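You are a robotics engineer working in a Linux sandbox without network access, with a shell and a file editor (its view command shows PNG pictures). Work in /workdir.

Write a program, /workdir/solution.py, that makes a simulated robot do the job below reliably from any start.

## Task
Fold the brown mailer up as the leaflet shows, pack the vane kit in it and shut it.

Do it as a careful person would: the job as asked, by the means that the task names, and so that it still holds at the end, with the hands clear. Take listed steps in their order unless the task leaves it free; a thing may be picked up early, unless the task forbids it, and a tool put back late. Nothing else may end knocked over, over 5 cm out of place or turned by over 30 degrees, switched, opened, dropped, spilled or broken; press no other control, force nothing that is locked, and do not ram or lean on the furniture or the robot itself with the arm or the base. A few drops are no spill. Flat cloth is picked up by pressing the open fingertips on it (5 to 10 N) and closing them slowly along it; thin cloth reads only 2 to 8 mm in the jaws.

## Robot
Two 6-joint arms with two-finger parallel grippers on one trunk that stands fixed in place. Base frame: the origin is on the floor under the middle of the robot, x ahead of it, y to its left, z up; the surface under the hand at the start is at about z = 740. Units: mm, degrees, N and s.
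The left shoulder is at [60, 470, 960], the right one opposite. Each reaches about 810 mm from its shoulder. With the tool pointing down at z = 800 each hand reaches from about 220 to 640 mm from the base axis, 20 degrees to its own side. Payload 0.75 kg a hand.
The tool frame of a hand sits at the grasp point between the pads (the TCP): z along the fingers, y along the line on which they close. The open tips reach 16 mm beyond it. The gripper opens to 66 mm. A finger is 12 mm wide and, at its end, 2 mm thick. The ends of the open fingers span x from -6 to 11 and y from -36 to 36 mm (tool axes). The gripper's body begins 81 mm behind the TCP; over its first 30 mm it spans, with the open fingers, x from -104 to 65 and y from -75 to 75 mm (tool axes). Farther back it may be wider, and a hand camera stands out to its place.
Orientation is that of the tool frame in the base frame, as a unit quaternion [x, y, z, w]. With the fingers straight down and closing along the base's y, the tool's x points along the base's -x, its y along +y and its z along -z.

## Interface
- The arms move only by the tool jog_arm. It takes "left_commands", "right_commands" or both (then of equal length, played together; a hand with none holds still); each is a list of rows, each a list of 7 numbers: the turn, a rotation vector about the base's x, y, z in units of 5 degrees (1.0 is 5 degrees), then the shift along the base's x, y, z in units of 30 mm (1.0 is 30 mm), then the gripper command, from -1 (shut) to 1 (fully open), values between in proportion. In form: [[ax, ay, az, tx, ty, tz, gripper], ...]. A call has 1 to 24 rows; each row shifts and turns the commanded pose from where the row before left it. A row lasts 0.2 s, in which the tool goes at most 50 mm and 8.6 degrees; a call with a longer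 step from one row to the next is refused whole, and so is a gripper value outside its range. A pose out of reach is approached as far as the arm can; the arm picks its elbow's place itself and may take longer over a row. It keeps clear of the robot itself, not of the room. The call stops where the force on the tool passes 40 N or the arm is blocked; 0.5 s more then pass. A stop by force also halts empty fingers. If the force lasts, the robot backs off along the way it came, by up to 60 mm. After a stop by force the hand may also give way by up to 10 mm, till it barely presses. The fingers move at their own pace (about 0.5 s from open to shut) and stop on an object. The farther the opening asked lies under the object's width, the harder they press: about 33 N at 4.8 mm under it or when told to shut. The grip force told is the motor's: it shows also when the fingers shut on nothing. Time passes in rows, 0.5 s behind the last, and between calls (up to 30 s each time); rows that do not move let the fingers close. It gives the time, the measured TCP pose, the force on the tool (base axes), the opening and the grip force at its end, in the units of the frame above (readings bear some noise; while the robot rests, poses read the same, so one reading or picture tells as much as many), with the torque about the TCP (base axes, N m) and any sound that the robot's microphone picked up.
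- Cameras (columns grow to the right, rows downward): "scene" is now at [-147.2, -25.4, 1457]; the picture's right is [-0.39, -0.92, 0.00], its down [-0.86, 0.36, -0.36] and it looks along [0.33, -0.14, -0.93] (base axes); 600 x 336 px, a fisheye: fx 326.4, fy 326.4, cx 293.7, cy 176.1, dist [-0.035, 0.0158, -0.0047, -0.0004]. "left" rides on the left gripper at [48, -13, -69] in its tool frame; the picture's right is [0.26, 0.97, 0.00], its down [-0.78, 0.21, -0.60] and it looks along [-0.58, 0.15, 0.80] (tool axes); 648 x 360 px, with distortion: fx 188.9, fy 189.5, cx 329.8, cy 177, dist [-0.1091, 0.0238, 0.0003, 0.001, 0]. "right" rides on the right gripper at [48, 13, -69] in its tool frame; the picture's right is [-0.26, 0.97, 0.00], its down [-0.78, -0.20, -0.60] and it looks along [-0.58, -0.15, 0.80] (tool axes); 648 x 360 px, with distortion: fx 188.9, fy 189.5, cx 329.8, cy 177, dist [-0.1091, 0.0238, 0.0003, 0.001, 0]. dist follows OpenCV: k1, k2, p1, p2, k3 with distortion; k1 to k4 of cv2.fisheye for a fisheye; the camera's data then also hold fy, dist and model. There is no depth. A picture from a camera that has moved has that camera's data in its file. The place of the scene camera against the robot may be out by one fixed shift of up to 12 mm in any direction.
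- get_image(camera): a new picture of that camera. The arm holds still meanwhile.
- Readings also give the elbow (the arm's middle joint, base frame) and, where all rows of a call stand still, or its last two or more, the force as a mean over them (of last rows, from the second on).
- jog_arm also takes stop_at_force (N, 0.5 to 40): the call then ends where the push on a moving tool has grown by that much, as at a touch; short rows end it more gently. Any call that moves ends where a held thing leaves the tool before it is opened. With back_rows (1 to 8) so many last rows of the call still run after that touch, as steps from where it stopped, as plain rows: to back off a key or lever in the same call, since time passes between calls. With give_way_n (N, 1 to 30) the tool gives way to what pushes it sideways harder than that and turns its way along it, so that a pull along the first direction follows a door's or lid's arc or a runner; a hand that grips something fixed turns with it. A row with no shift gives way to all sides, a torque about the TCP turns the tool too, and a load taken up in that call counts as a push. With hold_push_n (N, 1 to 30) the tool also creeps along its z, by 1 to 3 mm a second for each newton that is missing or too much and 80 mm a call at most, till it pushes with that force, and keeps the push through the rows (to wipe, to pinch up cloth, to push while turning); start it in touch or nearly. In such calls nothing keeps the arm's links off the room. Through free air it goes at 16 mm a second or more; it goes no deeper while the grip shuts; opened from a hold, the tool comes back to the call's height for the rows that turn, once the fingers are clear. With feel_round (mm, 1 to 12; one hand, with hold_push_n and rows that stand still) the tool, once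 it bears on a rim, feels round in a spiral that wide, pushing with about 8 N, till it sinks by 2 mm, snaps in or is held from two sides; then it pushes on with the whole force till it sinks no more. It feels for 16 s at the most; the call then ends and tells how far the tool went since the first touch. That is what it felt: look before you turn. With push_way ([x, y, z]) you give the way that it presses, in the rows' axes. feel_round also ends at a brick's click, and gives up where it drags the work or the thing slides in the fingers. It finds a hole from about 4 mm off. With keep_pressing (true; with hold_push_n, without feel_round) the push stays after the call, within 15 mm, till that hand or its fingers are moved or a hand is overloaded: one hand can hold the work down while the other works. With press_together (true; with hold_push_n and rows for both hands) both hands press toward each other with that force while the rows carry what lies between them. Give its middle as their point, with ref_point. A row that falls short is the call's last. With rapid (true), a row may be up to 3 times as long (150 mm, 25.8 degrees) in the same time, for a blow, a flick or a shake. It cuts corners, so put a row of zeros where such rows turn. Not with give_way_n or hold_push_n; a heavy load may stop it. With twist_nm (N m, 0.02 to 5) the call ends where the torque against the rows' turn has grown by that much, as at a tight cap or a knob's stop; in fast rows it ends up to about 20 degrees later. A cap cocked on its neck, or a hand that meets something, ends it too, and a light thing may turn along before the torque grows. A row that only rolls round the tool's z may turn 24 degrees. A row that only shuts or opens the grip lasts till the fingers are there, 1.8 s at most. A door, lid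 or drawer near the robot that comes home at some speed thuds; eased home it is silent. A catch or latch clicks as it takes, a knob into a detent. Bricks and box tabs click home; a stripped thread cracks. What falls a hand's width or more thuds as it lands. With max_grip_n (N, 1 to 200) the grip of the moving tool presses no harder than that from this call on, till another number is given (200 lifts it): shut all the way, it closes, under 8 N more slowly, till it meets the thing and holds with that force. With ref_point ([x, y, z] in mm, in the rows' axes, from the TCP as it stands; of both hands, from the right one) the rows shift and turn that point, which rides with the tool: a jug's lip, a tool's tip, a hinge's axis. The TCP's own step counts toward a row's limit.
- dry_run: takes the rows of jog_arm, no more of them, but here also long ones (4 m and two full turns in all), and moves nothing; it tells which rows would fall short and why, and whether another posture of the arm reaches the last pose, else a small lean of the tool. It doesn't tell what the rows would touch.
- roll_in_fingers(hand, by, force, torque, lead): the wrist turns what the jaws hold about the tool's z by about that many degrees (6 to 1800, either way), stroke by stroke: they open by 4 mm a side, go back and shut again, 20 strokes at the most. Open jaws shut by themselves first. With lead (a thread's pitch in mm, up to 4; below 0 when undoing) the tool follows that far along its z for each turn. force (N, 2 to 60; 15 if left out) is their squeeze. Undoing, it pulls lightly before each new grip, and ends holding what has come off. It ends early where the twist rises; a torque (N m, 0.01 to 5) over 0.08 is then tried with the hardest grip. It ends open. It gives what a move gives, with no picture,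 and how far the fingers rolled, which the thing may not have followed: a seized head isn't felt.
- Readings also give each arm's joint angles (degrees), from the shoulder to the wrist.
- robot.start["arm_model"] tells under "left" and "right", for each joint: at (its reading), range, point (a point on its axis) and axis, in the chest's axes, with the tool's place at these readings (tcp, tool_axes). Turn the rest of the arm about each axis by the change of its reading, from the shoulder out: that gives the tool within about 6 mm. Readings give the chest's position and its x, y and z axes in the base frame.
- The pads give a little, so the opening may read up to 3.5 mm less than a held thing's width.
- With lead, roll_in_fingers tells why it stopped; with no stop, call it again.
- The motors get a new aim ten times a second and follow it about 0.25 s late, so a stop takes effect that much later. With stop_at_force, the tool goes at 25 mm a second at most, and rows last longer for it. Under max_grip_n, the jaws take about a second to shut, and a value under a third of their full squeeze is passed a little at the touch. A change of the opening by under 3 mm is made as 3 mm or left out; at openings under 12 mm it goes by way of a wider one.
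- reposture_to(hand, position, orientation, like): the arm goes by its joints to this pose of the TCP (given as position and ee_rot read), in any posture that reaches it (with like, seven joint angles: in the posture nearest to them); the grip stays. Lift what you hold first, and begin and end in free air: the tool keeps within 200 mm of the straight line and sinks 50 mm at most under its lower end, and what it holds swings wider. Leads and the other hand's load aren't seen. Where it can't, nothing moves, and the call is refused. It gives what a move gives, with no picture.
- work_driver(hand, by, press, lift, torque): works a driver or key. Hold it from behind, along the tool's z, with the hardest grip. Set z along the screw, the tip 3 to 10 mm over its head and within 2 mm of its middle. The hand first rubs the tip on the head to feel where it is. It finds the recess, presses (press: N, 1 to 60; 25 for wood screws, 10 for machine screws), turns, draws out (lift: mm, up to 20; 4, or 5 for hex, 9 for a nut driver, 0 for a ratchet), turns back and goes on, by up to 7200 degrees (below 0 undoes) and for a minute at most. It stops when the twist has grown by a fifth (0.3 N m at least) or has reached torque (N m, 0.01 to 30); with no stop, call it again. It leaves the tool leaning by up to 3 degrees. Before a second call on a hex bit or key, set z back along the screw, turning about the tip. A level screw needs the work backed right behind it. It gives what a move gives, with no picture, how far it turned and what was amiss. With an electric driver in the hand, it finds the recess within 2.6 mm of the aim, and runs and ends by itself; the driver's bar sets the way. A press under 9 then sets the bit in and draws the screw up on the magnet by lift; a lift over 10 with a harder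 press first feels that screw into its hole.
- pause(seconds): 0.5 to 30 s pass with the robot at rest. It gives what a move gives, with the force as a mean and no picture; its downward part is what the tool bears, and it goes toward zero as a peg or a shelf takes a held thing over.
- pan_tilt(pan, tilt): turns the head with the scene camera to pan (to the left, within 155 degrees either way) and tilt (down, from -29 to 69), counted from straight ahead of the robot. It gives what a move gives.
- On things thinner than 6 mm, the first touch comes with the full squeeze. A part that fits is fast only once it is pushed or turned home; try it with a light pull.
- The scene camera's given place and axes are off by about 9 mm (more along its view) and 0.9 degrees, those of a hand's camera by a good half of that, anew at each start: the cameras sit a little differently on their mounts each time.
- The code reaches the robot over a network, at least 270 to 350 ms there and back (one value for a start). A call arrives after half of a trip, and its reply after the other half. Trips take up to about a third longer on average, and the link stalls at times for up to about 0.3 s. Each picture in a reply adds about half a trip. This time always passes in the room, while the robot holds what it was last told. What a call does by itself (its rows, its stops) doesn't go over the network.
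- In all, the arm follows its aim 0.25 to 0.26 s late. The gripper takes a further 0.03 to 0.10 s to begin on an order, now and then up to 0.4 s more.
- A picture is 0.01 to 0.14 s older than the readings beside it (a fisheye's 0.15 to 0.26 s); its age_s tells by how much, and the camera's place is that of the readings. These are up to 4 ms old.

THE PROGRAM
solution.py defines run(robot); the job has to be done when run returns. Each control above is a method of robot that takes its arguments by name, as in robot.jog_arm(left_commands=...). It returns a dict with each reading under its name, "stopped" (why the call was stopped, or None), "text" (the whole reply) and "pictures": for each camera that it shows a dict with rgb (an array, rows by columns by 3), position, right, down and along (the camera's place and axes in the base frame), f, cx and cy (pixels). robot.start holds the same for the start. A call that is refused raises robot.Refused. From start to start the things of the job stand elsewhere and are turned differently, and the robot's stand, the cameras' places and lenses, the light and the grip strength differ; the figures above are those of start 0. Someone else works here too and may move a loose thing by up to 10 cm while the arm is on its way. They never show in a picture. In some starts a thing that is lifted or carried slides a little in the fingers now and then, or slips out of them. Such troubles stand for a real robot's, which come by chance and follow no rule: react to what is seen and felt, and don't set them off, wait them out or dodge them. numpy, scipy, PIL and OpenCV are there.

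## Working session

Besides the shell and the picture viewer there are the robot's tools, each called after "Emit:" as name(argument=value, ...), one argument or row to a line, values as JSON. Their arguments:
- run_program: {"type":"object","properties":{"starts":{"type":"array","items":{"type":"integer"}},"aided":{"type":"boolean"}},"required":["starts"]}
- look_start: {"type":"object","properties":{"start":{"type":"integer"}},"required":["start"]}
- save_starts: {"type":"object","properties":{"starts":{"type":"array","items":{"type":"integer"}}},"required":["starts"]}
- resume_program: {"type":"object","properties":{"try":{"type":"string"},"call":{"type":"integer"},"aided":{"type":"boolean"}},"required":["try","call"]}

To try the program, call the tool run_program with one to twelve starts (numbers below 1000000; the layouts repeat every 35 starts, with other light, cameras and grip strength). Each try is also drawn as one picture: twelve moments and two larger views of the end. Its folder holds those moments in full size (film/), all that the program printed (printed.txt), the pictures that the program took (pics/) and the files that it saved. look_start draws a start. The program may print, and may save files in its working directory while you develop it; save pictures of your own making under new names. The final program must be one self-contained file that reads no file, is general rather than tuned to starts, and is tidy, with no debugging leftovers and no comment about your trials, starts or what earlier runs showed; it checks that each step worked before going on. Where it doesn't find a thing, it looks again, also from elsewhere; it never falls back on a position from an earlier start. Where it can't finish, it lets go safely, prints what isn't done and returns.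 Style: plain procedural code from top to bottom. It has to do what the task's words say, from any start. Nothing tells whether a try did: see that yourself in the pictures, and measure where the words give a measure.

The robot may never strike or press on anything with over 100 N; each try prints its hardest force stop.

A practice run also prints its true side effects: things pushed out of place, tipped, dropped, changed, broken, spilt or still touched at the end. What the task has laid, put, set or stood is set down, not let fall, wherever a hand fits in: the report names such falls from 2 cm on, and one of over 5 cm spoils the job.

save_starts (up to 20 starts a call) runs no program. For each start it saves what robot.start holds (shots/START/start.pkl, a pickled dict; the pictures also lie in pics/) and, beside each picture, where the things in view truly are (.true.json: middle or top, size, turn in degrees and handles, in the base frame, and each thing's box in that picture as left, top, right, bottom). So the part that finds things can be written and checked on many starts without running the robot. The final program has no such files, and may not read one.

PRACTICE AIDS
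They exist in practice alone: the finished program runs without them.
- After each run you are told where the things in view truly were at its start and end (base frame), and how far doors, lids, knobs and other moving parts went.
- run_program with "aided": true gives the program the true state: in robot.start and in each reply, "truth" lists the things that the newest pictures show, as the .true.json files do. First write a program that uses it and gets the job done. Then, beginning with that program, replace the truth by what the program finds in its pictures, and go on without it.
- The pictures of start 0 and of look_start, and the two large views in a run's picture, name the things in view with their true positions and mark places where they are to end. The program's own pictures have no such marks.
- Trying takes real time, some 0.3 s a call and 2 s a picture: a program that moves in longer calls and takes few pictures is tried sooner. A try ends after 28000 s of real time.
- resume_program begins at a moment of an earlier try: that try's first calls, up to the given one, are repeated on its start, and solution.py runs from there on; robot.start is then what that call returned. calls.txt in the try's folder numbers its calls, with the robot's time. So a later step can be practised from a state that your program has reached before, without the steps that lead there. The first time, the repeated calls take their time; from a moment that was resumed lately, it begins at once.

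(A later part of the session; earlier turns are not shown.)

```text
truly, parts that move: brown mailer left lid wing turns from 90 (shut) to 0 (open) degrees: 0 at the start, 0 to 172 on the way, 91.1 at the end; brown mailer right inner wall turns from 90 (shut) to 0 (open) degrees: 0 at the start, 0 to 108.5 on the way, 92.2 at the end; brown mailer right wall top turns from 90 (shut) to 0 (open) degrees: 0 at the start, 0 to 98.9 on the way, 87 at the end; brown mailer left back ear turns from 90 (shut) to 0 (open) degrees: 0 at the start, -25.1 to 172 on the way, 89.6 at the end; brown mailer right outer wall turns from 90 (shut) to 0 (open) degrees: -0 at the start, -0 to 90.5 on the way, 89.5 at the end; brown mailer right back ear turns from 90 (shut) to 0 (open) degrees: 0 at the start, -24.2 to 172 on the way, 89.5 at the end; brown mailer left inner wall turns from 90 (shut) to 0 (open) degrees: 0 at the start, 0 to 109.9 on the way, 93.7 at the end; brown mailer left wall top turns from 90 (shut) to 0 (open) degrees: 0 at the start, -0.2 to 95.5 on the way, 85.5 at the end
The mailer is folded, packed and shut.

start 96: the program ran to its end; ended at 959 s after 457 calls; force stops 0; side effects: none; picture: runs/086_start96/film.png
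truly, at the start (base frame, mm): brown mailer middle [452.0, 188.0, 741.0], turned -62.0 degrees; vane kit middle [341.0, -36.0, 753.0], turned -4.0 degrees; brown mailer inside top [455.0, 190.0, 743.0], turned -62.0 degrees; brown mailer left inner wall middle [369.0, 341.0, 741.0], turned to 0.0 degrees (shut 90.0, open 0.0); brown mailer left wall top middle [383.0, 315.0, 741.0], turned to 0.0 degrees (shut 90.0, open 0.0); brown mailer left outer wall middle [397.0, 289.0, 741.0], turned to -0.0 degrees (shut 90.0, open 0.0); brown mailer left back ear middle [469.0, 319.0, 741.0], turned to 0.0 degrees (shut 90.0, open 0.0); brown mailer left front ear middle [332.0, 246.0, 741.0], turned to -0.0 degrees (shut 90.0, open 0.0); brown mailer left lid wing middle [544.0, 347.0, 741.0], turned to 0.0 degrees (shut 90.0, open 0.0); brown mailer back wall middle [521.0, 225.0, 741.0], turned to -0.0 degrees (shut 90.0, open 0.0); brown mailer lid middle [589.0, 262.0, 741.0], turned to -0.0 degrees (shut 90.0, open 0.0); brown mailer front wall middle [382.0, 150.0, 741.0], turned to 0.0 degrees (shut 90.0, open 0.0); brown mailer right front ear middle [434.0, 56.0, 741.0], turned to -0.0 degrees (shut 90.0, open 0.0); brown mailer tuck flap middle [654.0, 297.0, 741.0], turned to -0.0 degrees (shut 90.0, open 0.0); brown mailer right back ear middle [571.0, 130.0, 741.0], turned to 0.0 degrees (shut 90.0, open 0.0); brown mailer right outer wall middle [506.0, 86.0, 741.0], turned to -0.0 degrees (shut 90.0, open 0.0)
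truly, at the end (base frame, mm): brown mailer middle [377.0, 1.0, 741.0], turned -89.0 degrees; vane kit middle [375.0, -1.0, 756.0], turned -98.0 degrees; brown mailer left wall top middle [375.0, 86.0, 795.0], turned to 85.7 degrees (shut 90.0, open 0.0); brown mailer right wall top middle [379.0, -85.0, 795.0], turned to 86.1 degrees (shut 90.0, open 0.0); brown mailer left outer wall middle [375.0, 89.0, 768.0], turned to 89.5 degrees (shut 90.0, open 0.0); brown mailer right front ear middle [349.0, -85.0, 767.0], turned to 89.4 degrees (shut 90.0, open 0.0); brown mailer right outer wall middle [379.0, -88.0, 768.0], turned to 89.5 degrees (shut 90.0, open 0.0); brown mailer left lid wing middle [375.0, 77.0, 773.0], turned to 91.1 degrees (shut 90.0, open 0.0); brown mailer right inner wall middle [378.0, -81.0, 769.0], turned to 93.1 degrees (shut 90.0, open 0.0); brown mailer right lid wing middle [379.0, -76.0, 773.0], turned to 91.5 degrees (shut 90.0, open 0.0); brown mailer right back ear middle [408.0, -84.0, 766.0], turned to 89.5 degrees (shut 90.0, open 0.0); brown mailer lid middle [377.0, 1.0, 792.0], turned to 91.3 degrees (shut 90.0, open 0.0); brown mailer front wall middle [324.0, -1.0, 768.0], turned to 89.2 degrees (shut 90.0, open 0.0); brown mailer tuck flap middle [327.0, -1.0, 767.0], turned to 88.2 degrees (shut 90.0, open 0.0); brown mailer back wall middle [429.0, 2.0, 768.0], turned to 91.3 degrees (shut 90.0, open 0.0)
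truly, parts that move: brown mailer left inner wall turns from 90 (shut) to 0 (open) degrees: 0 at the start, 0 to 110.8 on the way, 93.5 at the end; brown mailer left wall top turns from 90 (shut) to 0 (open) degrees: 0 at the start, -0.3 to 98.5 on the way, 85.7 at the end; brown mailer left outer wall turns from 90 (shut) to 0 (open) degrees: -0 at the start, -0.1 to 90.5 on the way, 89.5 at the end; brown mailer left back ear turns from 90 (shut) to 0 (open) degrees: 0 at the start, -31.2 to 172 on the way, 90 at the end; brown mailer left front ear turns from 90 (shut) to 0 (open) degrees: -0 at the start, -43.1 to 172 on the way, 89.4 at the end; brown mailer left lid wing turns from 90 (shut) to 0 (open) degrees: 0 at the start, -0.4 to 172 on the way, 91.1 at the end; brown mailer back wall turns from 90 (shut) to 0 (open) degrees: -0 at the start, -0.1 to 147.1 on the way, 91.3 at the end; brown mailer lid turns from 90 (shut) to 0 (open) degrees: -0 at the start, -39.5 to 91.3 on the way, 91.3 at the end
The mailer is folded, packed and shut.

start 97: the program ran to its end; ended at 944 s after 445 calls; force stops 0; side effects: none; picture: runs/086_start97/film.png
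truly, at the start (base frame, mm): brown mailer middle [343.0, 104.0, 741.0], turned -82.0 degrees; vane kit middle [409.0, -174.0, 753.0], turned -66.0 degrees; brown mailer inside top [347.0, 105.0, 743.0], turned -82.0 degrees; brown mailer left back ear middle [405.0, 221.0, 741.0], turned to 0.0 degrees (shut 90.0, open 0.0); brown mailer left outer wall middle [327.0, 218.0, 741.0], turned to -0.0 degrees (shut 90.0, open 0.0); brown mailer back wall middle [421.0, 115.0, 741.0], turned to -0.0 degrees (shut 90.0, open 0.0); brown mailer left wall top middle [323.0, 247.0, 741.0], turned to 0.0 degrees (shut 90.0, open 0.0); brown mailer left lid wing middle [485.0, 221.0, 741.0], turned to 0.0 degrees (shut 90.0, open 0.0); brown mailer left inner wall middle [319.0, 276.0, 741.0], turned to 0.0 degrees (shut 90.0, open 0.0); brown mailer lid middle [498.0, 126.0, 741.0], turned to -0.0 degrees (shut 90.0, open 0.0); brown mailer left front ear middle [251.0, 200.0, 741.0], turned to -0.0 degrees (shut 90.0, open 0.0); brown mailer front wall middle [265.0, 93.0, 741.0], turned to 0.0 degrees (shut 90.0, open 0.0); brown mailer right back ear middle [435.0, 8.0, 741.0], turned to 0.0 degrees (shut 90.0, open 0.0); brown mailer right outer wall middle [359.0, -10.0, 741.0], turned to -0.0 degrees (shut 90.0, open 0.0); brown mailer tuck flap middle [571.0, 136.0, 741.0], turned to -0.0 degrees (shut 90.0, open 0.0); brown mailer right lid wing middle [512.0, 31.0, 741.0], turned to 0.0 degrees (shut 90.0, open 0.0)
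truly, at the end (base frame, mm): brown mailer middle [377.0, -4.0, 741.0], turned -90.0 degrees; vane kit middle [381.0, -6.0, 756.0], turned -95.0 degrees; brown mailer left wall top middle [377.0, 82.0, 795.0], turned to 86.0 degrees (shut 90.0, open 0.0); brown mailer right wall top middle [378.0, -89.0, 795.0], turned to 86.6 degrees (shut 90.0, open 0.0); brown mailer left outer wall middle [377.0, 85.0, 768.0], turned to 89.5 degrees (shut 90.0, open 0.0); brown mailer right front ear middle [348.0, -89.0, 767.0], turned to 89.4 degrees (shut 90.0, open 0.0); brown mailer right outer wall middle [378.0, -92.0, 768.0], turned to 89.5 degrees (shut 90.0, open 0.0); brown mailer left lid wing middle [377.0, 74.0, 773.0], turned to 89.7 degrees (shut 90.0, open 0.0); brown mailer right inner wall middle [378.0, -85.0, 769.0], turned to 92.6 degrees (shut 90.0, open 0.0); brown mailer right lid wing middle [378.0, -80.0, 773.0], turned to 91.0 degrees (shut 90.0, open 0.0); brown mailer right back ear middle [407.0, -88.0, 766.0], turned to 89.5 degrees (shut 90.0, open 0.0); brown mailer lid middle [378.0, -4.0, 792.0], turned to 91.3 degrees (shut 90.0, open 0.0); brown mailer front wall middle [325.0, -4.0, 768.0], turned to 89.2 degrees (shut 90.0, open 0.0); brown mailer tuck flap middle [328.0, -4.0, 767.0], turned to 88.3 degrees (shut 90.0, open 0.0); brown mailer back wall middle [429.0, -3.0, 768.0], turned to 91.3 degrees (shut 90.0, open 0.0)
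truly, parts that move: brown mailer left back ear turns from 90 (shut) to 0 (open) degrees: 0 at the start, -30.6 to 172 on the way, 90 at the end; brown mailer left outer wall turns from 90 (shut) to 0 (open) degrees: -0 at the start, -0.1 to 90.5 on the way, 89.5 at the end; brown mailer back wall turns from 90 (shut) to 0 (open) degrees: -0 at the start, -0 to 146.6 on the way, 91.3 at the end; brown mailer left wall top turns from 90 (shut) to 0 (open) degrees: 0 at the start, -0.3 to 96.6 on the way, 86 at the end; brown mailer left lid wing turns from 90 (shut) to 0 (open) degrees: 0 at the start, 0 to 172 on the way, 89.7 at the end; brown mailer left inner wall turns from 90 (shut) to 0 (open) degrees: 0 at the start, 0 to 109.1 on the way, 93.2 at the end; brown mailer lid turns from 90 (shut) to 0 (open) degrees: -0 at the start, -41.4 to 91.3 on the way, 91.3 at the end; brown mailer left front ear turns from 90 (shut) to 0 (open) degrees: -0 at the start, -31.3 to 172 on the way, 90 at the end
The mailer is folded, packed and shut.

start 98: the program ran to its end; ended at 967 s after 451 calls; force stops 0; side effects: none; picture: runs/086_start98/film.png
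truly, at the start (base frame, mm): brown mailer middle [302.0, 135.0, 741.0], turned -94.0 degrees; vane kit middle [419.0, -75.0, 753.0], turned 5.0 degrees; brown mailer inside top [306.0, 135.0, 743.0], turned -94.0 degrees; brown mailer left back ear middle [388.0, 236.0, 741.0], turned to 0.0 degrees (shut 90.0, open 0.0); brown mailer right inner wall middle [289.0, -39.0, 741.0], turned to 0.0 degrees (shut 90.0, open 0.0); brown mailer left inner wall middle [316.0, 308.0, 741.0], turned to 0.0 degrees (shut 90.0, open 0.0); brown mailer left wall top middle [314.0, 279.0, 741.0], turned to 0.0 degrees (shut 90.0, open 0.0); brown mailer left lid wing middle [467.0, 218.0, 741.0], turned to 0.0 degrees (shut 90.0, open 0.0); brown mailer right wall top middle [291.0, -10.0, 741.0], turned to 0.0 degrees (shut 90.0, open 0.0); brown mailer left outer wall middle [311.0, 249.0, 741.0], turned to -0.0 degrees (shut 90.0, open 0.0); brown mailer right back ear middle [371.0, 21.0, 741.0], turned to 0.0 degrees (shut 90.0, open 0.0); brown mailer right outer wall middle [293.0, 20.0, 741.0], turned to -0.0 degrees (shut 90.0, open 0.0); brown mailer right lid wing middle [452.0, 27.0, 741.0], turned to 0.0 degrees (shut 90.0, open 0.0); brown mailer back wall middle [381.0, 129.0, 741.0], turned to -0.0 degrees (shut 90.0, open 0.0); brown mailer right front ear middle [217.0, 33.0, 741.0], turned to -0.0 degrees (shut 90.0, open 0.0); brown mailer left front ear middle [233.0, 248.0, 741.0], turned to -0.0 degrees (shut 90.0, open 0.0)
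truly, at the end (base frame, mm): brown mailer middle [374.0, 0.0, 741.0], turned -90.0 degrees; vane kit middle [375.0, -4.0, 756.0], turned -95.0 degrees; brown mailer right wall top middle [374.0, -86.0, 795.0], turned to 85.9 degrees (shut 90.0, open 0.0); brown mailer left wall top middle [373.0, 85.0, 795.0], turned to 86.2 degrees (shut 90.0, open 0.0); brown mailer right outer wall middle [374.0, -89.0, 768.0], turned to 89.5 degrees (shut 90.0, open 0.0); brown mailer right front ear middle [344.0, -86.0, 767.0], turned to 89.4 degrees (shut 90.0, open 0.0); brown mailer left outer wall middle [373.0, 88.0, 768.0], turned to 89.5 degrees (shut 90.0, open 0.0); brown mailer right inner wall middle [374.0, -82.0, 769.0], turned to 93.3 degrees (shut 90.0, open 0.0); brown mailer right lid wing middle [374.0, -77.0, 773.0], turned to 91.4 degrees (shut 90.0, open 0.0); brown mailer left lid wing middle [374.0, 76.0, 773.0], turned to 91.4 degrees (shut 90.0, open 0.0); brown mailer right back ear middle [403.0, -85.0, 766.0], turned to 89.5 degrees (shut 90.0, open 0.0); brown mailer lid middle [374.0, 0.0, 792.0], turned to 91.3 degrees (shut 90.0, open 0.0); brown mailer front wall middle [321.0, -1.0, 768.0], turned to 89.2 degrees (shut 90.0, open 0.0); brown mailer tuck flap middle [324.0, -1.0, 767.0], turned to 88.2 degrees (shut 90.0, open 0.0); brown mailer back wall middle [426.0, 0.0, 768.0], turned to 91.2 degrees (shut 90.0, open 0.0); leaflet middle [679.0, 79.0, 873.0], turned -89.0 degrees
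truly, parts that move: brown mailer left back ear turns from 90 (shut) to 0 (open) degrees: 0 at the start, -25.1 to 172 on the way, 90.1 at the end; brown mailer right inner wall turns from 90 (shut) to 0 (open) degrees: 0 at the start, 0 to 110.6 on the way, 93.3 at the end; brown mailer left inner wall turns from 90 (shut) to 0 (open) degrees: 0 at the start, 0 to 110 on the way, 93 at the end; brown mailer left wall top turns from 90 (shut) to 0 (open) degrees: 0 at the start, -0.2 to 95.2 on the way, 86.2 at the end; brown mailer left lid wing turns from 90 (shut) to 0 (open) degrees: 0 at the start, 0 to 172 on the way, 91.4 at the end; brown mailer right wall top turns from 90 (shut) to 0 (open) degrees: 0 at the start, 0 to 99.3 on the way, 85.9 at the end; brown mailer left outer wall turns from 90 (shut) to 0 (open) degrees: -0 at the start, -0.1 to 90.5 on the way, 89.5 at the end; brown mailer right back ear turns from 90 (shut) to 0 (open) degrees: 0 at the start, -23.5 to 172 on the way, 89.5 at the end
The mailer is folded, packed and shut.

start 99: the program ran to its end; ended at 1029 s after 497 calls; force stops 0; side effects: none; picture: runs/086_start99/film.png
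truly, at the start (base frame, mm): brown mailer middle [321.0, 88.0, 741.0], turned -60.0 degrees; vane kit middle [394.0, -233.0, 753.0], turned 32.0 degrees; brown mailer inside top [324.0, 90.0, 743.0], turned -60.0 degrees; brown mailer right front ear middle [306.0, -44.0, 741.0], turned to -0.0 degrees (shut 90.0, open 0.0); brown mailer right inner wall middle [407.0, -63.0, 741.0], turned to 0.0 degrees (shut 90.0, open 0.0); brown mailer right wall top middle [392.0, -38.0, 741.0], turned to 0.0 degrees (shut 90.0, open 0.0); brown mailer right outer wall middle [378.0, -12.0, 741.0], turned to -0.0 degrees (shut 90.0, open 0.0); brown mailer front wall middle [252.0, 49.0, 741.0], turned to 0.0 degrees (shut 90.0, open 0.0); brown mailer right back ear middle [441.0, 33.0, 741.0], turned to 0.0 degrees (shut 90.0, open 0.0); brown mailer left outer wall middle [264.0, 188.0, 741.0], turned to -0.0 degrees (shut 90.0, open 0.0); brown mailer left back ear middle [335.0, 220.0, 741.0], turned to 0.0 degrees (shut 90.0, open 0.0); brown mailer left wall top middle [249.0, 214.0, 741.0], turned to 0.0 degrees (shut 90.0, open 0.0); brown mailer back wall middle [389.0, 127.0, 741.0], turned to -0.0 degrees (shut 90.0, open 0.0); brown mailer left inner wall middle [234.0, 239.0, 741.0], turned to 0.0 degrees (shut 90.0, open 0.0); brown mailer left front ear middle [200.0, 143.0, 741.0], turned to -0.0 degrees (shut 90.0, open 0.0); brown mailer left lid wing middle [409.0, 250.0, 741.0], turned to 0.0 degrees (shut 90.0, open 0.0)
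truly, at the end (base frame, mm): brown mailer middle [378.0, -4.0, 741.0], turned -98.0 degrees; vane kit middle [387.0, -3.0, 756.0], turned 79.0 degrees; brown mailer right wall top middle [366.0, -88.0, 795.0], turned to 86.6 degrees (shut 90.0, open 0.0); brown mailer left wall top middle [391.0, 80.0, 795.0], turned to 85.8 degrees (shut 90.0, open 0.0); brown mailer right outer wall middle [365.0, -92.0, 768.0], turned to 89.5 degrees (shut 90.0, open 0.0); brown mailer right front ear middle [336.0, -84.0, 767.0], turned to 89.4 degrees (shut 90.0, open 0.0); brown mailer right inner wall middle [366.0, -85.0, 769.0], turned to 92.6 degrees (shut 90.0, open 0.0); brown mailer left outer wall middle [391.0, 84.0, 768.0], turned to 89.5 degrees (shut 90.0, open 0.0); brown mailer left lid wing middle [390.0, 72.0, 773.0], turned to 91.1 degrees (shut 90.0, open 0.0); brown mailer lid middle [379.0, -4.0, 792.0], turned to 91.4 degrees (shut 90.0, open 0.0); brown mailer front wall middle [326.0, 4.0, 768.0], turned to 89.2 degrees (shut 90.0, open 0.0); brown mailer tuck flap middle [329.0, 3.0, 767.0], turned to 88.1 degrees (shut 90.0, open 0.0)
truly, parts that move: brown mailer right front ear turns from 90 (shut) to 0 (open) degrees: -0 at the start, -32.4 to 172 on the way, 89.4 at the end; brown mailer right inner wall turns from 90 (shut) to 0 (open) degrees: 0 at the start, 0 to 106.7 on the way, 92.6 at the end; brown mailer right wall top turns from 90 (shut) to 0 (open) degrees: 0 at the start, -0.3 to 99.1 on the way, 86.6 at the end; brown mailer right outer wall turns from 90 (shut) to 0 (open) degrees: -0 at the start, -0.1 to 90.4 on the way, 89.5 at the end; brown mailer front wall turns from 90 (shut) to 0 (open) degrees: 0 at the start, 0 to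 149.5 on the way, 89.2 at the end; brown mailer right back ear turns from 90 (shut) to 0 (open) degrees: 0 at the start, -24.1 to 172 on the way, 89.4 at the end; brown mailer left outer wall turns from 90 (shut) to 0 (open) degrees: -0 at the start, -0.1 to 90.5 on the way, 89.5 at the end; brown mailer left back ear turns from 90 (shut) to 0 (open) degrees: 0 at the start, -24.9 to 172 on the way, 90 at the end
The mailer is folded, packed and shut.

start 100: the program ran to its end; ended at 1034 s after 488 calls; force stops 0; side effects: none; picture: runs/086_start100/film.png
truly, at the start (base frame, mm): brown mailer middle [345.0, 264.0, 741.0], turned -134.0 degrees; vane kit middle [383.0, -156.0, 753.0], turned -129.0 degrees; brown mailer inside top [348.0, 262.0, 743.0], turned -134.0 degrees; brown mailer right lid wing middle [393.0, 86.0, 741.0], turned to 0.0 degrees (shut 90.0, open 0.0); brown mailer left wall top middle [445.0, 369.0, 741.0], turned to 0.0 degrees (shut 90.0, open 0.0); brown mailer left inner wall middle [466.0, 390.0, 741.0], turned to 0.0 degrees (shut 90.0, open 0.0); brown mailer left outer wall middle [425.0, 348.0, 741.0], turned to -0.0 degrees (shut 90.0, open 0.0); brown mailer left front ear middle [363.0, 396.0, 741.0], turned to -0.0 degrees (shut 90.0, open 0.0); brown mailer right back ear middle [327.0, 133.0, 741.0], turned to 0.0 degrees (shut 90.0, open 0.0); brown mailer left back ear middle [476.0, 289.0, 741.0], turned to 0.0 degrees (shut 90.0, open 0.0); brown mailer tuck flap middle [512.0, 106.0, 741.0], turned to -0.0 degrees (shut 90.0, open 0.0); brown mailer lid middle [459.0, 156.0, 741.0], turned to -0.0 degrees (shut 90.0, open 0.0); brown mailer right inner wall middle [225.0, 138.0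, 741.0], turned to 0.0 degrees (shut 90.0, open 0.0); brown mailer front wall middle [288.0, 319.0, 741.0], turned to 0.0 degrees (shut 90.0, open 0.0); brown mailer right wall top middle [245.0, 159.0, 741.0], turned to 0.0 degrees (shut 90.0, open 0.0); brown mailer right outer wall middle [266.0, 181.0, 741.0], turned to -0.0 degrees (shut 90.0, open 0.0)
truly, at the end (base frame, mm): brown mailer middle [386.0, -2.0, 741.0], turned -101.0 degrees; vane kit middle [391.0, -10.0, 756.0], turned -99.0 degrees; brown mailer right wall top middle [370.0, -86.0, 795.0], turned to 86.1 degrees (shut 90.0, open 0.0); brown mailer left wall top middle [402.0, 81.0, 795.0], turned to 86.9 degrees (shut 90.0, open 0.0); brown mailer right outer wall middle [369.0, -89.0, 768.0], turned to 89.5 degrees (shut 90.0, open 0.0); brown mailer right inner wall middle [371.0, -82.0, 769.0], turned to 93.1 degrees (shut 90.0, open 0.0); brown mailer right front ear middle [340.0, -80.0, 767.0], turned to 89.4 degrees (shut 90.0, open 0.0); brown mailer left outer wall middle [402.0, 85.0, 768.0], turned to 89.5 degrees (shut 90.0, open 0.0); brown mailer left lid wing middle [400.0, 73.0, 773.0], turned to 91.5 degrees (shut 90.0, open 0.0); brown mailer lid middle [386.0, -3.0, 792.0], turned to 91.5 degrees (shut 90.0, open 0.0); brown mailer front wall middle [334.0, 7.0, 768.0], turned to 89.3 degrees (shut 90.0, open 0.0); brown mailer tuck flap middle [337.0, 7.0, 767.0], turned to 88.0 degrees (shut 90.0, open 0.0); leaflet middle [679.0, 246.0, 873.0], turned -96.0 degrees
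truly, parts that move: brown mailer right lid wing turns from 90 (shut) to 0 (open) degrees: 0 at the start, -12.4 to 172 on the way, 91 at the end; brown mailer left wall top turns from 90 (shut) to 0 (open) degrees: 0 at the start, -0.4 to 98.7 on the way, 86.9 at the end; brown mailer left inner wall turns from 90 (shut) to 0 (open) degrees: 0 at the start, 0 to 109.3 on the way, 92.3 at the end; brown mailer left outer wall turns from 90 (shut) to 0 (open) degrees: -0 at the start, -0.1 to 90.5 on the way, 89.5 at the end; brown mailer left front ear turns from 90 (shut) to 0 (open) degrees: -0 at the start, -40 to 172 on the way, 89.4 at the end; brown mailer right back ear turns from 90 (shut) to 0 (open) degrees: 0 at the start, -30.8 to 172 on the way, 89.4 at the end; brown mailer left back ear turns from 90 (shut) to 0 (open) degrees: 0 at the start, -30.9 to 172 on the way, 90 at the end; brown mailer tuck flap turns from 90 (shut) to 0 (open) degrees: -0 at the start, -0 to 121.1 on the way, 88 at the end
The mailer is folded, packed and shut.

start 101: the program ran to its end; ended at 996 s after 462 calls; force stops 1, the hardest at 40 N; side effects: none; picture: runs/086_start101/film.png
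truly, at the start (base frame, mm): brown mailer middle [350.0, 239.0, 741.0], turned -99.0 degrees; vane kit middle [297.0, -106.0, 753.0], turned 121.0 degrees; brown mailer inside top [354.0, 239.0, 743.0], turned -99.0 degrees; brown mailer right inner wall middle [322.0, 67.0, 741.0], turned to 0.0 degrees (shut 90.0, open 0.0); brown mailer right wall top middle [327.0, 96.0, 741.0], turned to 0.0 degrees (shut 90.0, open 0.0); brown mailer right outer wall middle [332.0, 126.0, 741.0], turned to -0.0 degrees (shut 90.0, open 0.0); brown mailer right front ear middle [256.0, 146.0, 741.0], turned to -0.0 degrees (shut 90.0, open 0.0); brown mailer left outer wall middle [369.0, 353.0, 741.0], turned to -0.0 degrees (shut 90.0, open 0.0); brown mailer left front ear middle [291.0, 358.0, 741.0], turned to -0.0 degrees (shut 90.0, open 0.0); brown mailer left wall top middle [374.0, 382.0, 741.0], turned to 0.0 degrees (shut 90.0, open 0.0); brown mailer right back ear middle [409.0, 120.0, 741.0], turned to 0.0 degrees (shut 90.0, open 0.0); brown mailer left inner wall middle [379.0, 411.0, 741.0], turned to 0.0 degrees (shut 90.0, open 0.0); brown mailer left back ear middle [444.0, 333.0, 741.0], turned to 0.0 degrees (shut 90.0, open 0.0); brown mailer front wall middle [273.0, 252.0, 741.0], turned to 0.0 degrees (shut 90.0, open 0.0); brown mailer back wall middle [428.0, 226.0, 741.0], turned to -0.0 degrees (shut 90.0, open 0.0); brown mailer right lid wing middle [490.0, 119.0, 741.0], turned to 0.0 degrees (shut 90.0, open 0.0)
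truly, at the end (base frame, mm): brown mailer middle [376.0, -2.0, 741.0], turned -91.0 degrees; vane kit middle [378.0, 0.0, 756.0], turned 81.0 degrees; brown mailer left wall top middle [378.0, 84.0, 795.0], turned to 85.5 degrees (shut 90.0, open 0.0); brown mailer right wall top middle [374.0, -87.0, 795.0], turned to 86.1 degrees (shut 90.0, open 0.0); brown mailer left outer wall middle [378.0, 87.0, 768.0], turned to 89.5 degrees (shut 90.0, open 0.0); brown mailer right outer wall middle [374.0, -90.0, 768.0], turned to 89.5 degrees (shut 90.0, open 0.0); brown mailer right front ear middle [344.0, -86.0, 767.0], turned to 89.4 degrees (shut 90.0, open 0.0); brown mailer left lid wing middle [378.0, 75.0, 773.0], turned to 91.1 degrees (shut 90.0, open 0.0); brown mailer right inner wall middle [374.0, -83.0, 769.0], turned to 93.1 degrees (shut 90.0, open 0.0); brown mailer right lid wing middle [374.0, -78.0, 773.0], turned to 91.6 degrees (shut 90.0, open 0.0); brown mailer right back ear middle [403.0, -87.0, 766.0], turned to 89.5 degrees (shut 90.0, open 0.0); brown mailer lid middle [376.0, -2.0, 792.0], turned to 91.3 degrees (shut 90.0, open 0.0); brown mailer front wall middle [323.0, 0.0, 768.0], turned to 89.2 degrees (shut 90.0, open 0.0); brown mailer tuck flap middle [326.0, 0.0, 767.0], turned to 88.2 degrees (shut 90.0, open 0.0); brown mailer back wall middle [428.0, -3.0, 768.0], turned to 91.3 degrees (shut 90.0, open 0.0); leaflet middle [746.0, 288.0, 873.0], turned -71.0 degrees
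truly, parts that move: brown mailer right inner wall turns from 90 (shut) to 0 (open) degrees: 0 at the start, 0 to 109.7 on the way, 93.1 at the end; brown mailer right wall top turns from 90 (shut) to 0 (open) degrees: 0 at the start, 0 to 99 on the way, 86.1 at the end; brown mailer right outer wall turns from 90 (shut) to 0 (open) degrees: -0 at the start, -0 to 90.5 on the way, 89.5 at the end; brown mailer right front ear turns from 90 (shut) to 0 (open) degrees: -0 at the start, -22 to 172 on the way, 89.4 at the end; brown mailer left outer wall turns from 90 (shut) to 0 (open) degrees: -0 at the start, -0.1 to 90.5 on the way, 89.5 at the end; brown mailer left front ear turns from 90 (shut) to 0 (open) degrees: -0 at the start, -22 to 172 on the way, 89.4 at the end; brown mailer left wall top turns from 90 (shut) to 0 (open) degrees: 0 at the start, -0.3 to 98.3 on the way, 85.5 at the end; brown mailer right back ear turns from 90 (shut) to 0 (open) degrees: 0 at the start, -27 to 172 on the way, 89.5 at the end
The mailer is folded, packed and shut.

start 102: the program ran to its end; ended at 947 s after 445 calls; force stops 0; side effects: none; picture: runs/086_start102/film.png
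truly, at the start (base frame, mm): brown mailer middle [421.0, 249.0, 741.0], turned -123.0 degrees; vane kit middle [395.0, -88.0, 753.0], turned 116.0 degrees; brown mailer inside top [424.0, 246.0, 743.0], turned -123.0 degrees; brown mailer right inner wall middle [326.0, 103.0, 741.0], turned to 0.0 degrees (shut 90.0, open 0.0); brown mailer right wall top middle [342.0, 127.0, 741.0], turned to 0.0 degrees (shut 90.0, open 0.0); brown mailer front wall middle [355.0, 292.0, 741.0], turned to 0.0 degrees (shut 90.0, open 0.0); brown mailer left front ear middle [415.0, 381.0, 741.0], turned to -0.0 degrees (shut 90.0, open 0.0); brown mailer right outer wall middle [358.0, 152.0, 741.0], turned to -0.0 degrees (shut 90.0, open 0.0); brown mailer right back ear middle [427.0, 116.0, 741.0], turned to 0.0 degrees (shut 90.0, open 0.0); brown mailer left outer wall middle [484.0, 345.0, 741.0], turned to -0.0 degrees (shut 90.0, open 0.0); brown mailer left wall top middle [500.0, 370.0, 741.0], turned to 0.0 degrees (shut 90.0, open 0.0); brown mailer right front ear middle [297.0, 201.0, 741.0], turned to -0.0 degrees (shut 90.0, open 0.0); brown mailer left inner wall middle [516.0, 394.0, 741.0], turned to 0.0 degrees (shut 90.0, open 0.0); brown mailer back wall middle [487.0, 205.0, 741.0], turned to -0.0 degrees (shut 90.0, open 0.0); brown mailer right lid wing middle [500.0, 82.0, 741.0], turned to 0.0 degrees (shut 90.0, open 0.0); brown mailer left back ear middle [545.0, 296.0, 741.0], turned to 0.0 degrees (shut 90.0, open 0.0)
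truly, at the end (base frame, mm): brown mailer middle [376.0, 2.0, 741.0], turned -89.0 degrees; vane kit middle [375.0, 8.0, 756.0], turned 81.0 degrees; brown mailer left wall top middle [374.0, 87.0, 795.0], turned to 86.6 degrees (shut 90.0, open 0.0); brown mailer right wall top middle [377.0, -83.0, 795.0], turned to 86.8 degrees (shut 90.0, open 0.0); brown mailer left outer wall middle [374.0, 90.0, 768.0], turned to 89.5 degrees (shut 90.0, open 0.0); brown mailer right outer wall middle [377.0, -87.0, 768.0], turned to 89.5 degrees (shut 90.0, open 0.0); brown mailer right front ear middle [347.0, -84.0, 767.0], turned to 89.4 degrees (shut 90.0, open 0.0); brown mailer left lid wing middle [375.0, 79.0, 773.0], turned to 90.0 degrees (shut 90.0, open 0.0); brown mailer right inner wall middle [377.0, -80.0, 769.0], turned to 92.4 degrees (shut 90.0, open 0.0); brown mailer right lid wing middle [377.0, -75.0, 773.0], turned to 91.6 degrees (shut 90.0, open 0.0); brown mailer right back ear middle [406.0, -83.0, 766.0], turned to 89.5 degrees (shut 90.0, open 0.0); brown mailer lid middle [376.0, 2.0, 792.0], turned to 91.4 degrees (shut 90.0, open 0.0); brown mailer front wall middle [323.0, 1.0, 768.0], turned to 89.3 degrees (shut 90.0, open 0.0); brown mailer tuck flap middle [326.0, 1.0, 767.0], turned to 88.1 degrees (shut 90.0, open 0.0); brown mailer back wall middle [428.0, 3.0, 768.0], turned to 91.2 degrees (shut 90.0, open 0.0)
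truly, parts that move: brown mailer right inner wall turns from 90 (shut) to 0 (open) degrees: 0 at the start, 0 to 107.4 on the way, 92.4 at the end; brown mailer right wall top turns from 90 (shut) to 0 (open) degrees: 0 at the start, 0 to 99.1 on the way, 86.8 at the end; brown mailer front wall turns from 90 (shut) to 0 (open) degrees: 0 at the start, 0 to 151.4 on the way, 89.3 at the end; brown mailer left front ear turns from 90 (shut) to 0 (open) degrees: -0 at the start, -46.1 to 172 on the way, 90 at the end; brown mailer right outer wall turns from 90 (shut) to 0 (open) degrees: -0 at the start, -0 to 90.5 on the way, 89.5 at the end; brown mailer right back ear turns from 90 (shut) to 0 (open) degrees: 0 at the start, -28.1 to 172 on the way, 89.5 at the end; brown mailer left outer wall turns from 90 (shut) to 0 (open) degrees: -0 at the start, -0.1 to 90.5 on the way, 89.5 at the end; brown mailer left wall top turns from 90 (shut) to 0 (open) degrees: 0 at the start, -0.2 to 98.6 on the way, 86.6 at the end
The mailer is folded, packed and shut.

start 103: the program ran to its end; ended at 928 s after 456 calls; force stops 0; side effects: none; picture: runs/086_start103/film.png
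truly, at the start (base frame, mm): brown mailer middle [366.0, 116.0, 741.0], turned -88.0 degrees; vane kit middle [332.0, -135.0, 753.0], turned -105.0 degrees; brown mailer inside top [370.0, 116.0, 743.0], turned -88.0 degrees; brown mailer left outer wall middle [361.0, 231.0, 741.0], turned to -0.0 degrees (shut 90.0, open 0.0); brown mailer left wall top middle [360.0, 261.0, 741.0], turned to 0.0 degrees (shut 90.0, open 0.0); brown mailer left back ear middle [439.0, 227.0, 741.0], turned to 0.0 degrees (shut 90.0, open 0.0); brown mailer left inner wall middle [359.0, 290.0, 741.0], turned to 0.0 degrees (shut 90.0, open 0.0); brown mailer left front ear middle [284.0, 220.0, 741.0], turned to -0.0 degrees (shut 90.0, open 0.0); brown mailer back wall middle [445.0, 119.0, 741.0], turned to -0.0 degrees (shut 90.0, open 0.0); brown mailer left lid wing middle [519.0, 219.0, 741.0], turned to 0.0 degrees (shut 90.0, open 0.0); brown mailer front wall middle [287.0, 113.0, 741.0], turned to 0.0 degrees (shut 90.0, open 0.0); brown mailer right front ear middle [293.0, 5.0, 741.0], turned to -0.0 degrees (shut 90.0, open 0.0); brown mailer lid middle [522.0, 123.0, 741.0], turned to -0.0 degrees (shut 90.0, open 0.0); brown mailer right inner wall middle [373.0, -58.0, 741.0], turned to 0.0 degrees (shut 90.0, open 0.0); brown mailer right wall top middle [372.0, -29.0, 741.0], turned to 0.0 degrees (shut 90.0, open 0.0); brown mailer right outer wall middle [371.0, 1.0, 741.0], turned to -0.0 degrees (shut 90.0, open 0.0)
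truly, at the end (base frame, mm): brown mailer middle [386.0, -10.0, 741.0], turned -88.0 degrees; vane kit middle [384.0, -18.0, 756.0], turned -92.0 degrees; brown mailer right wall top middle [389.0, -95.0, 795.0], turned to 86.3 degrees (shut 90.0, open 0.0); brown mailer left wall top middle [382.0, 76.0, 795.0], turned to 87.1 degrees (shut 90.0, open 0.0); brown mailer right front ear middle [358.0, -96.0, 767.0], turned to 89.4 degrees (shut 90.0, open 0.0); brown mailer right outer wall middle [389.0, -98.0, 768.0], turned to 89.5 degrees (shut 90.0, open 0.0); brown mailer right inner wall middle [388.0, -91.0, 769.0], turned to 92.9 degrees (shut 90.0, open 0.0); brown mailer right lid wing middle [389.0, -86.0, 773.0], turned to 91.1 degrees (shut 90.0, open 0.0); brown mailer right back ear middle [418.0, -94.0, 766.0], turned to 89.5 degrees (shut 90.0, open 0.0); brown mailer left outer wall middle [382.0, 79.0, 768.0], turned to 89.5 degrees (shut 90.0, open 0.0); brown mailer left inner wall middle [383.0, 72.0, 769.0], turned to 92.1 degrees (shut 90.0, open 0.0); brown mailer left lid wing middle [383.0, 67.0, 773.0], turned to 91.1 degrees (shut 90.0, open 0.0); brown mailer lid middle [386.0, -10.0, 792.0], turned to 91.2 degrees (shut 90.0, open 0.0); brown mailer front wall middle [333.0, -12.0, 768.0], turned to 89.0 degrees (shut 90.0, open 0.0); brown mailer tuck flap middle [336.0, -11.0, 767.0], turned to 88.3 degrees (shut 90.0, open 0.0); brown mailer back wall middle [437.0, -8.0, 768.0], turned to 91.4 degrees (shut 90.0, open 0.0)
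truly, parts that move: brown mailer left outer wall turns from 90 (shut) to 0 (open) degrees: -0 at the start, -0.1 to 90.5 on the way, 89.5 at the end; brown mailer left wall top turns from 90 (shut) to 0 (open) degrees: 0 at the start, -0.3 to 97.9 on the way, 87.1 at the end; brown mailer left back ear turns from 90 (shut) to 0 (open) degrees: 0 at the start, -21.6 to 172 on the way, 90 at the end; brown mailer left inner wall turns from 90 (shut) to 0 (open) degrees: 0 at the start, 0 to 109.8 on the way, 92.1 at the end; brown mailer left front ear turns from 90 (shut) to 0 (open) degrees: -0 at the start, -38.3 to 172 on the way, 89.4 at the end; brown mailer back wall turns from 90 (shut) to 0 (open) degrees: -0 at the start, -0 to 144.2 on the way, 91.4 at the end; brown mailer left lid wing turns from 90 (shut) to 0 (open) degrees: 0 at the start, 0 to 172 on the way, 91.1 at the end; brown mailer front wall turns from 90 (shut) to 0 (open) degrees: 0 at the start, 0 to 150.9 on the way, 89 at the end
The mailer is folded, packed and shut.

start 104: the program ran to its end; ended at 1028 s after 474 calls; force stops 0; side effects: none; picture: runs/086_start104/film.png
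truly, at the start (base frame, mm): brown mailer middle [410.0, 178.0, 741.0], turned -31.0 degrees; vane kit middle [416.0, -126.0, 753.0], turned 78.0 degrees; brown mailer inside top [412.0, 182.0, 743.0], turned -31.0 degrees; brown mailer left back ear middle [357.0, 300.0, 741.0], turned to 0.0 degrees (shut 90.0, open 0.0); brown mailer left outer wall middle [311.0, 237.0, 741.0], turned to -0.0 degrees (shut 90.0, open 0.0); brown mailer back wall middle [450.0, 246.0, 741.0], turned to -0.0 degrees (shut 90.0, open 0.0); brown mailer left wall top middle [285.0, 252.0, 741.0], turned to 0.0 degrees (shut 90.0, open 0.0); brown mailer left lid wing middle [407.0, 362.0, 741.0], turned to 0.0 degrees (shut 90.0, open 0.0); brown mailer right front ear middle [463.0, 56.0, 741.0], turned to -0.0 degrees (shut 90.0, open 0.0); brown mailer left inner wall middle [260.0, 267.0, 741.0], turned to 0.0 degrees (shut 90.0, open 0.0); brown mailer front wall middle [370.0, 110.0, 741.0], turned to 0.0 degrees (shut 90.0, open 0.0); brown mailer lid middle [489.0, 313.0, 741.0], turned to -0.0 degrees (shut 90.0, open 0.0); brown mailer left front ear middle [278.0, 166.0, 741.0], turned to -0.0 degrees (shut 90.0, open 0.0); brown mailer tuck flap middle [527.0, 376.0, 741.0], turned to -0.0 degrees (shut 90.0, open 0.0); brown mailer right back ear middle [542.0, 190.0, 741.0], turned to 0.0 degrees (shut 90.0, open 0.0); brown mailer right lid wing middle [573.0, 265.0, 741.0], turned to 0.0 degrees (shut 90.0, open 0.0)
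truly, at the end (base frame, mm): brown mailer middle [371.0, -6.0, 741.0], turned -91.0 degrees; vane kit middle [375.0, -9.0, 756.0], turned 79.0 degrees; brown mailer right wall top middle [370.0, -91.0, 795.0], turned to 86.2 degrees (shut 90.0, open 0.0); brown mailer left wall top middle [372.0, 80.0, 795.0], turned to 85.9 degrees (shut 90.0, open 0.0); brown mailer right outer wall middle [370.0, -94.0, 768.0], turned to 89.5 degrees (shut 90.0, open 0.0); brown mailer right front ear middle [340.0, -90.0, 767.0], turned to 89.4 degrees (shut 90.0, open 0.0); brown mailer right inner wall middle [370.0, -87.0, 769.0], turned to 93.0 degrees (shut 90.0, open 0.0); brown mailer right lid wing middle [370.0, -82.0, 773.0], turned to 91.6 degrees (shut 90.0, open 0.0); brown mailer left outer wall middle [373.0, 83.0, 768.0], turned to 89.5 degrees (shut 90.0, open 0.0); brown mailer left lid wing middle [373.0, 71.0, 773.0], turned to 91.9 degrees (shut 90.0, open 0.0); brown mailer lid middle [372.0, -6.0, 792.0], turned to 91.3 degrees (shut 90.0, open 0.0); brown mailer front wall middle [318.0, -5.0, 768.0], turned to 89.2 degrees (shut 90.0, open 0.0); brown mailer tuck flap middle [321.0, -5.0, 767.0], turned to 88.2 degrees (shut 90.0, open 0.0); brown mailer back wall middle [423.0, -6.0, 768.0], turned to 91.3 degrees (shut 90.0, open 0.0)
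truly, parts that move: brown mailer left back ear turns from 90 (shut) to 0 (open) degrees: 0 at the start, -30.1 to 172 on the way, 90 at the end; brown mailer left outer wall turns from 90 (shut) to 0 (open) degrees: -0 at the start, -0.1 to 90.5 on the way, 89.5 at the end; brown mailer back wall turns from 90 (shut) to 0 (open) degrees: -0 at the start, -0.1 to 147.3 on the way, 91.3 at the end; brown mailer left wall top turns from 90 (shut) to 0 (open) degrees: 0 at the start, -0.2 to 97.6 on the way, 85.9 at the end; brown mailer left lid wing turns from 90 (shut) to 0 (open) degrees: 0 at the start, -1.5 to 172 on the way, 91.9 at the end; brown mailer right front ear turns from 90 (shut) to 0 (open) degrees: -0 at the start, -40.2 to 172 on the way, 89.4 at the end; brown mailer left inner wall turns from 90 (shut) to 0 (open) degrees: 0 at the start, 0 to 110.3 on the way, 93.3 at the end; brown mailer front wall turns from 90 (shut) to 0 (open) degrees: 0 at the start, 0 to 151.4 on the way, 89.2 at the end
The mailer is folded, packed and shut.
```

View /workdir/runs/086_start101/film.png

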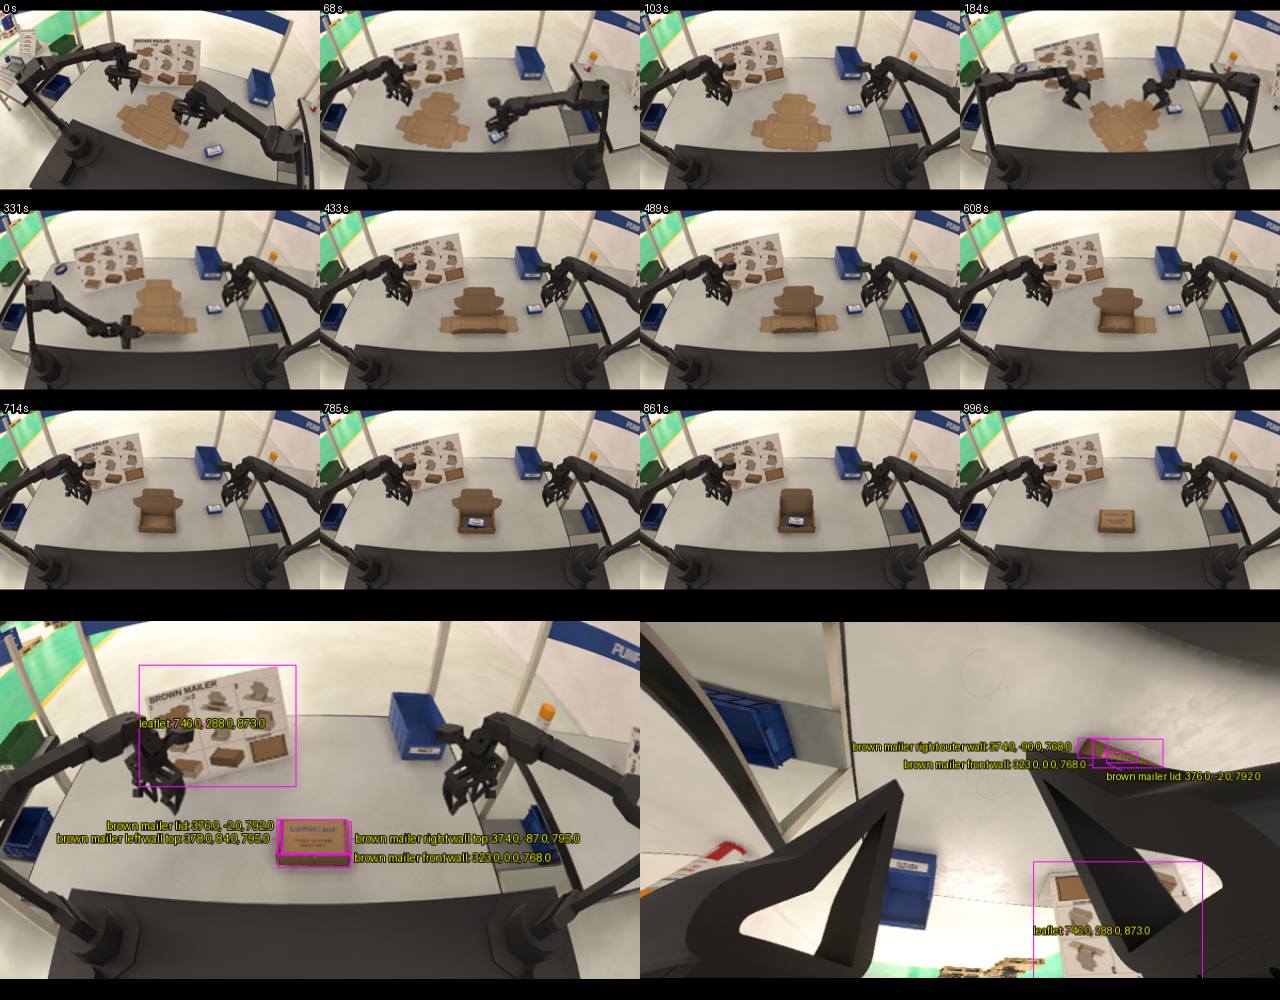

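```bash
cd /workdir && cmp solution.py final_v3.py && for s in 95 101; do echo == $s; grep -n -i -B3 -A3 -E "stop|force" runs/086_start$s/calls.txt | cut -c1-140; ls runs/086_start$s runs/086_start$s/film | tr '\n' ' '; done
```

```text
== 95
runs/086_start95: calls.txt film film.png pics printed.txt solution.py  runs/086_start95/film: 00_0s.png 01_71s.png 02_126s.png 03_175s.png 04_298s.png 05_421s.png 06_517s.png 07_632s.png 08_752s.png 09_761s.png 10_860s.png 11_991s.png == 101
runs/086_start101: calls.txt film film.png pics printed.txt solution.py  runs/086_start101/film: 00_0s.png 01_68s.png 02_103s.png 03_184s.png 04_331s.png 05_433s.png 06_489s.png 07_608s.png 08_714s.png 09_785s.png 10_861s.png 11_996s.png 
```

```bash
cd /workdir && python3 - <<'E'
for s in range(93,105):
    L=[l.split() for l in open(f'runs/086_start{s}/calls.txt') if l[0].isdigit()]
    out=[f"{a[0]}@{float(a[1]):.0f}s" for a,b,c in zip(L,L[1:],L[2:]+[[0,0,0,'end']]) if a[3]==b[3]=='reposture_to' and c[3] in('get_image','reposture_to')]
    print(s,out)
E
python3 - <<'E'
import re
for s in (95,101):
    L=[l.split() for l in open(f'/workdir/runs/086_start{s}/calls.txt') if l[0].isdigit()]
    print(s,' '.join(f"{a[0]}:{a[3][0]}" for a in L[:135]))
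E
```

```text
93 []
94 []
95 ['111@207s']
96 []
97 []
98 []
99 ['438@919s']
100 ['432@923s']
101 ['66@130s', '67@132s', '68@133s']
102 []
103 []
104 []
95 1:r 2:r 3:j 4:j 5:p 6:g 7:j 8:g 9:g 10:j 11:g 12:g 13:j 14:g 15:g 16:j 17:r 18:j 19:r 20:j 21:g 22:g 23:j 24:g 25:g 26:j 27:j 28:r 29:j 30:r 31:j 32:g 33:j 34:g 35:j 36:j 37:j 38:j 39:j 40:j 41:j 42:g 43:g 44:j 45:j 46:j 47:j 48:j 49:j 50:j 51:g 52:j 53:j 54:j 55:j 56:j 57:j 58:j 59:g 60:j 61:j 62:j 63:j 64:j 65:j 66:j 67:g 68:j 69:g 70:g 71:j 72:g 73:g 74:j 75:g 76:g 77:j 78:r 79:j 80:r 81:j 82:g 83:g 84:j 85:g 86:g 87:j 88:j 89:r 90:j 91:r 92:j 93:g 94:g 95:g 96:j 97:j 98:g 99:g 100:j 101:j 102:j 103:j 104:j 105:j 106:j 107:j 108:j 109:j 110:j 111:r 112:r 113:g 114:g 115:g 116:j 117:j 118:g 119:g 120:j 121:j 122:j 123:j 124:j 125:j 126:j 127:j 128:j 129:j 130:j 131:p 132:j 133:j 134:j 135:j
101 1:r 2:r 3:j 4:j 5:p 6:g 7:j 8:g 9:g 10:j 11:g 12:g 13:j 14:g 15:g 16:j 17:r 18:j 19:r 20:j 21:g 22:g 23:j 24:g 25:g 26:j 27:j 28:r 29:j 30:r 31:j 32:g 33:j 34:g 35:j 36:j 37:j 38:j 39:j 40:j 41:j 42:j 43:g 44:g 45:j 46:j 47:j 48:j 49:j 50:j 51:j 52:g 53:j 54:j 55:j 56:j 57:j 58:j 59:j 60:j 61:j 62:j 63:j 64:j 65:j 66:r 67:r 68:r 69:r 70:g 71:g 72:g 73:j 74:j 75:j 76:j 77:j 78:j 79:j 80:g 81:j 82:g 83:g 84:j 85:g 86:g 87:j 88:g 89:g 90:j 91:r 92:j 93:r 94:j 95:g 96:g 97:j 98:g 99:g 100:j 101:j 102:r 103:j 104:r 105:j 106:g 107:g 108:g 109:j 110:j 111:g 112:g 113:j 114:j 115:j 116:j 117:j 118:j 119:j 120:j 121:j 122:p 123:j 124:j 125:j 126:j 127:j 128:j 129:j 130:p 131:j 132:j 133:j 134:j 135:j
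```

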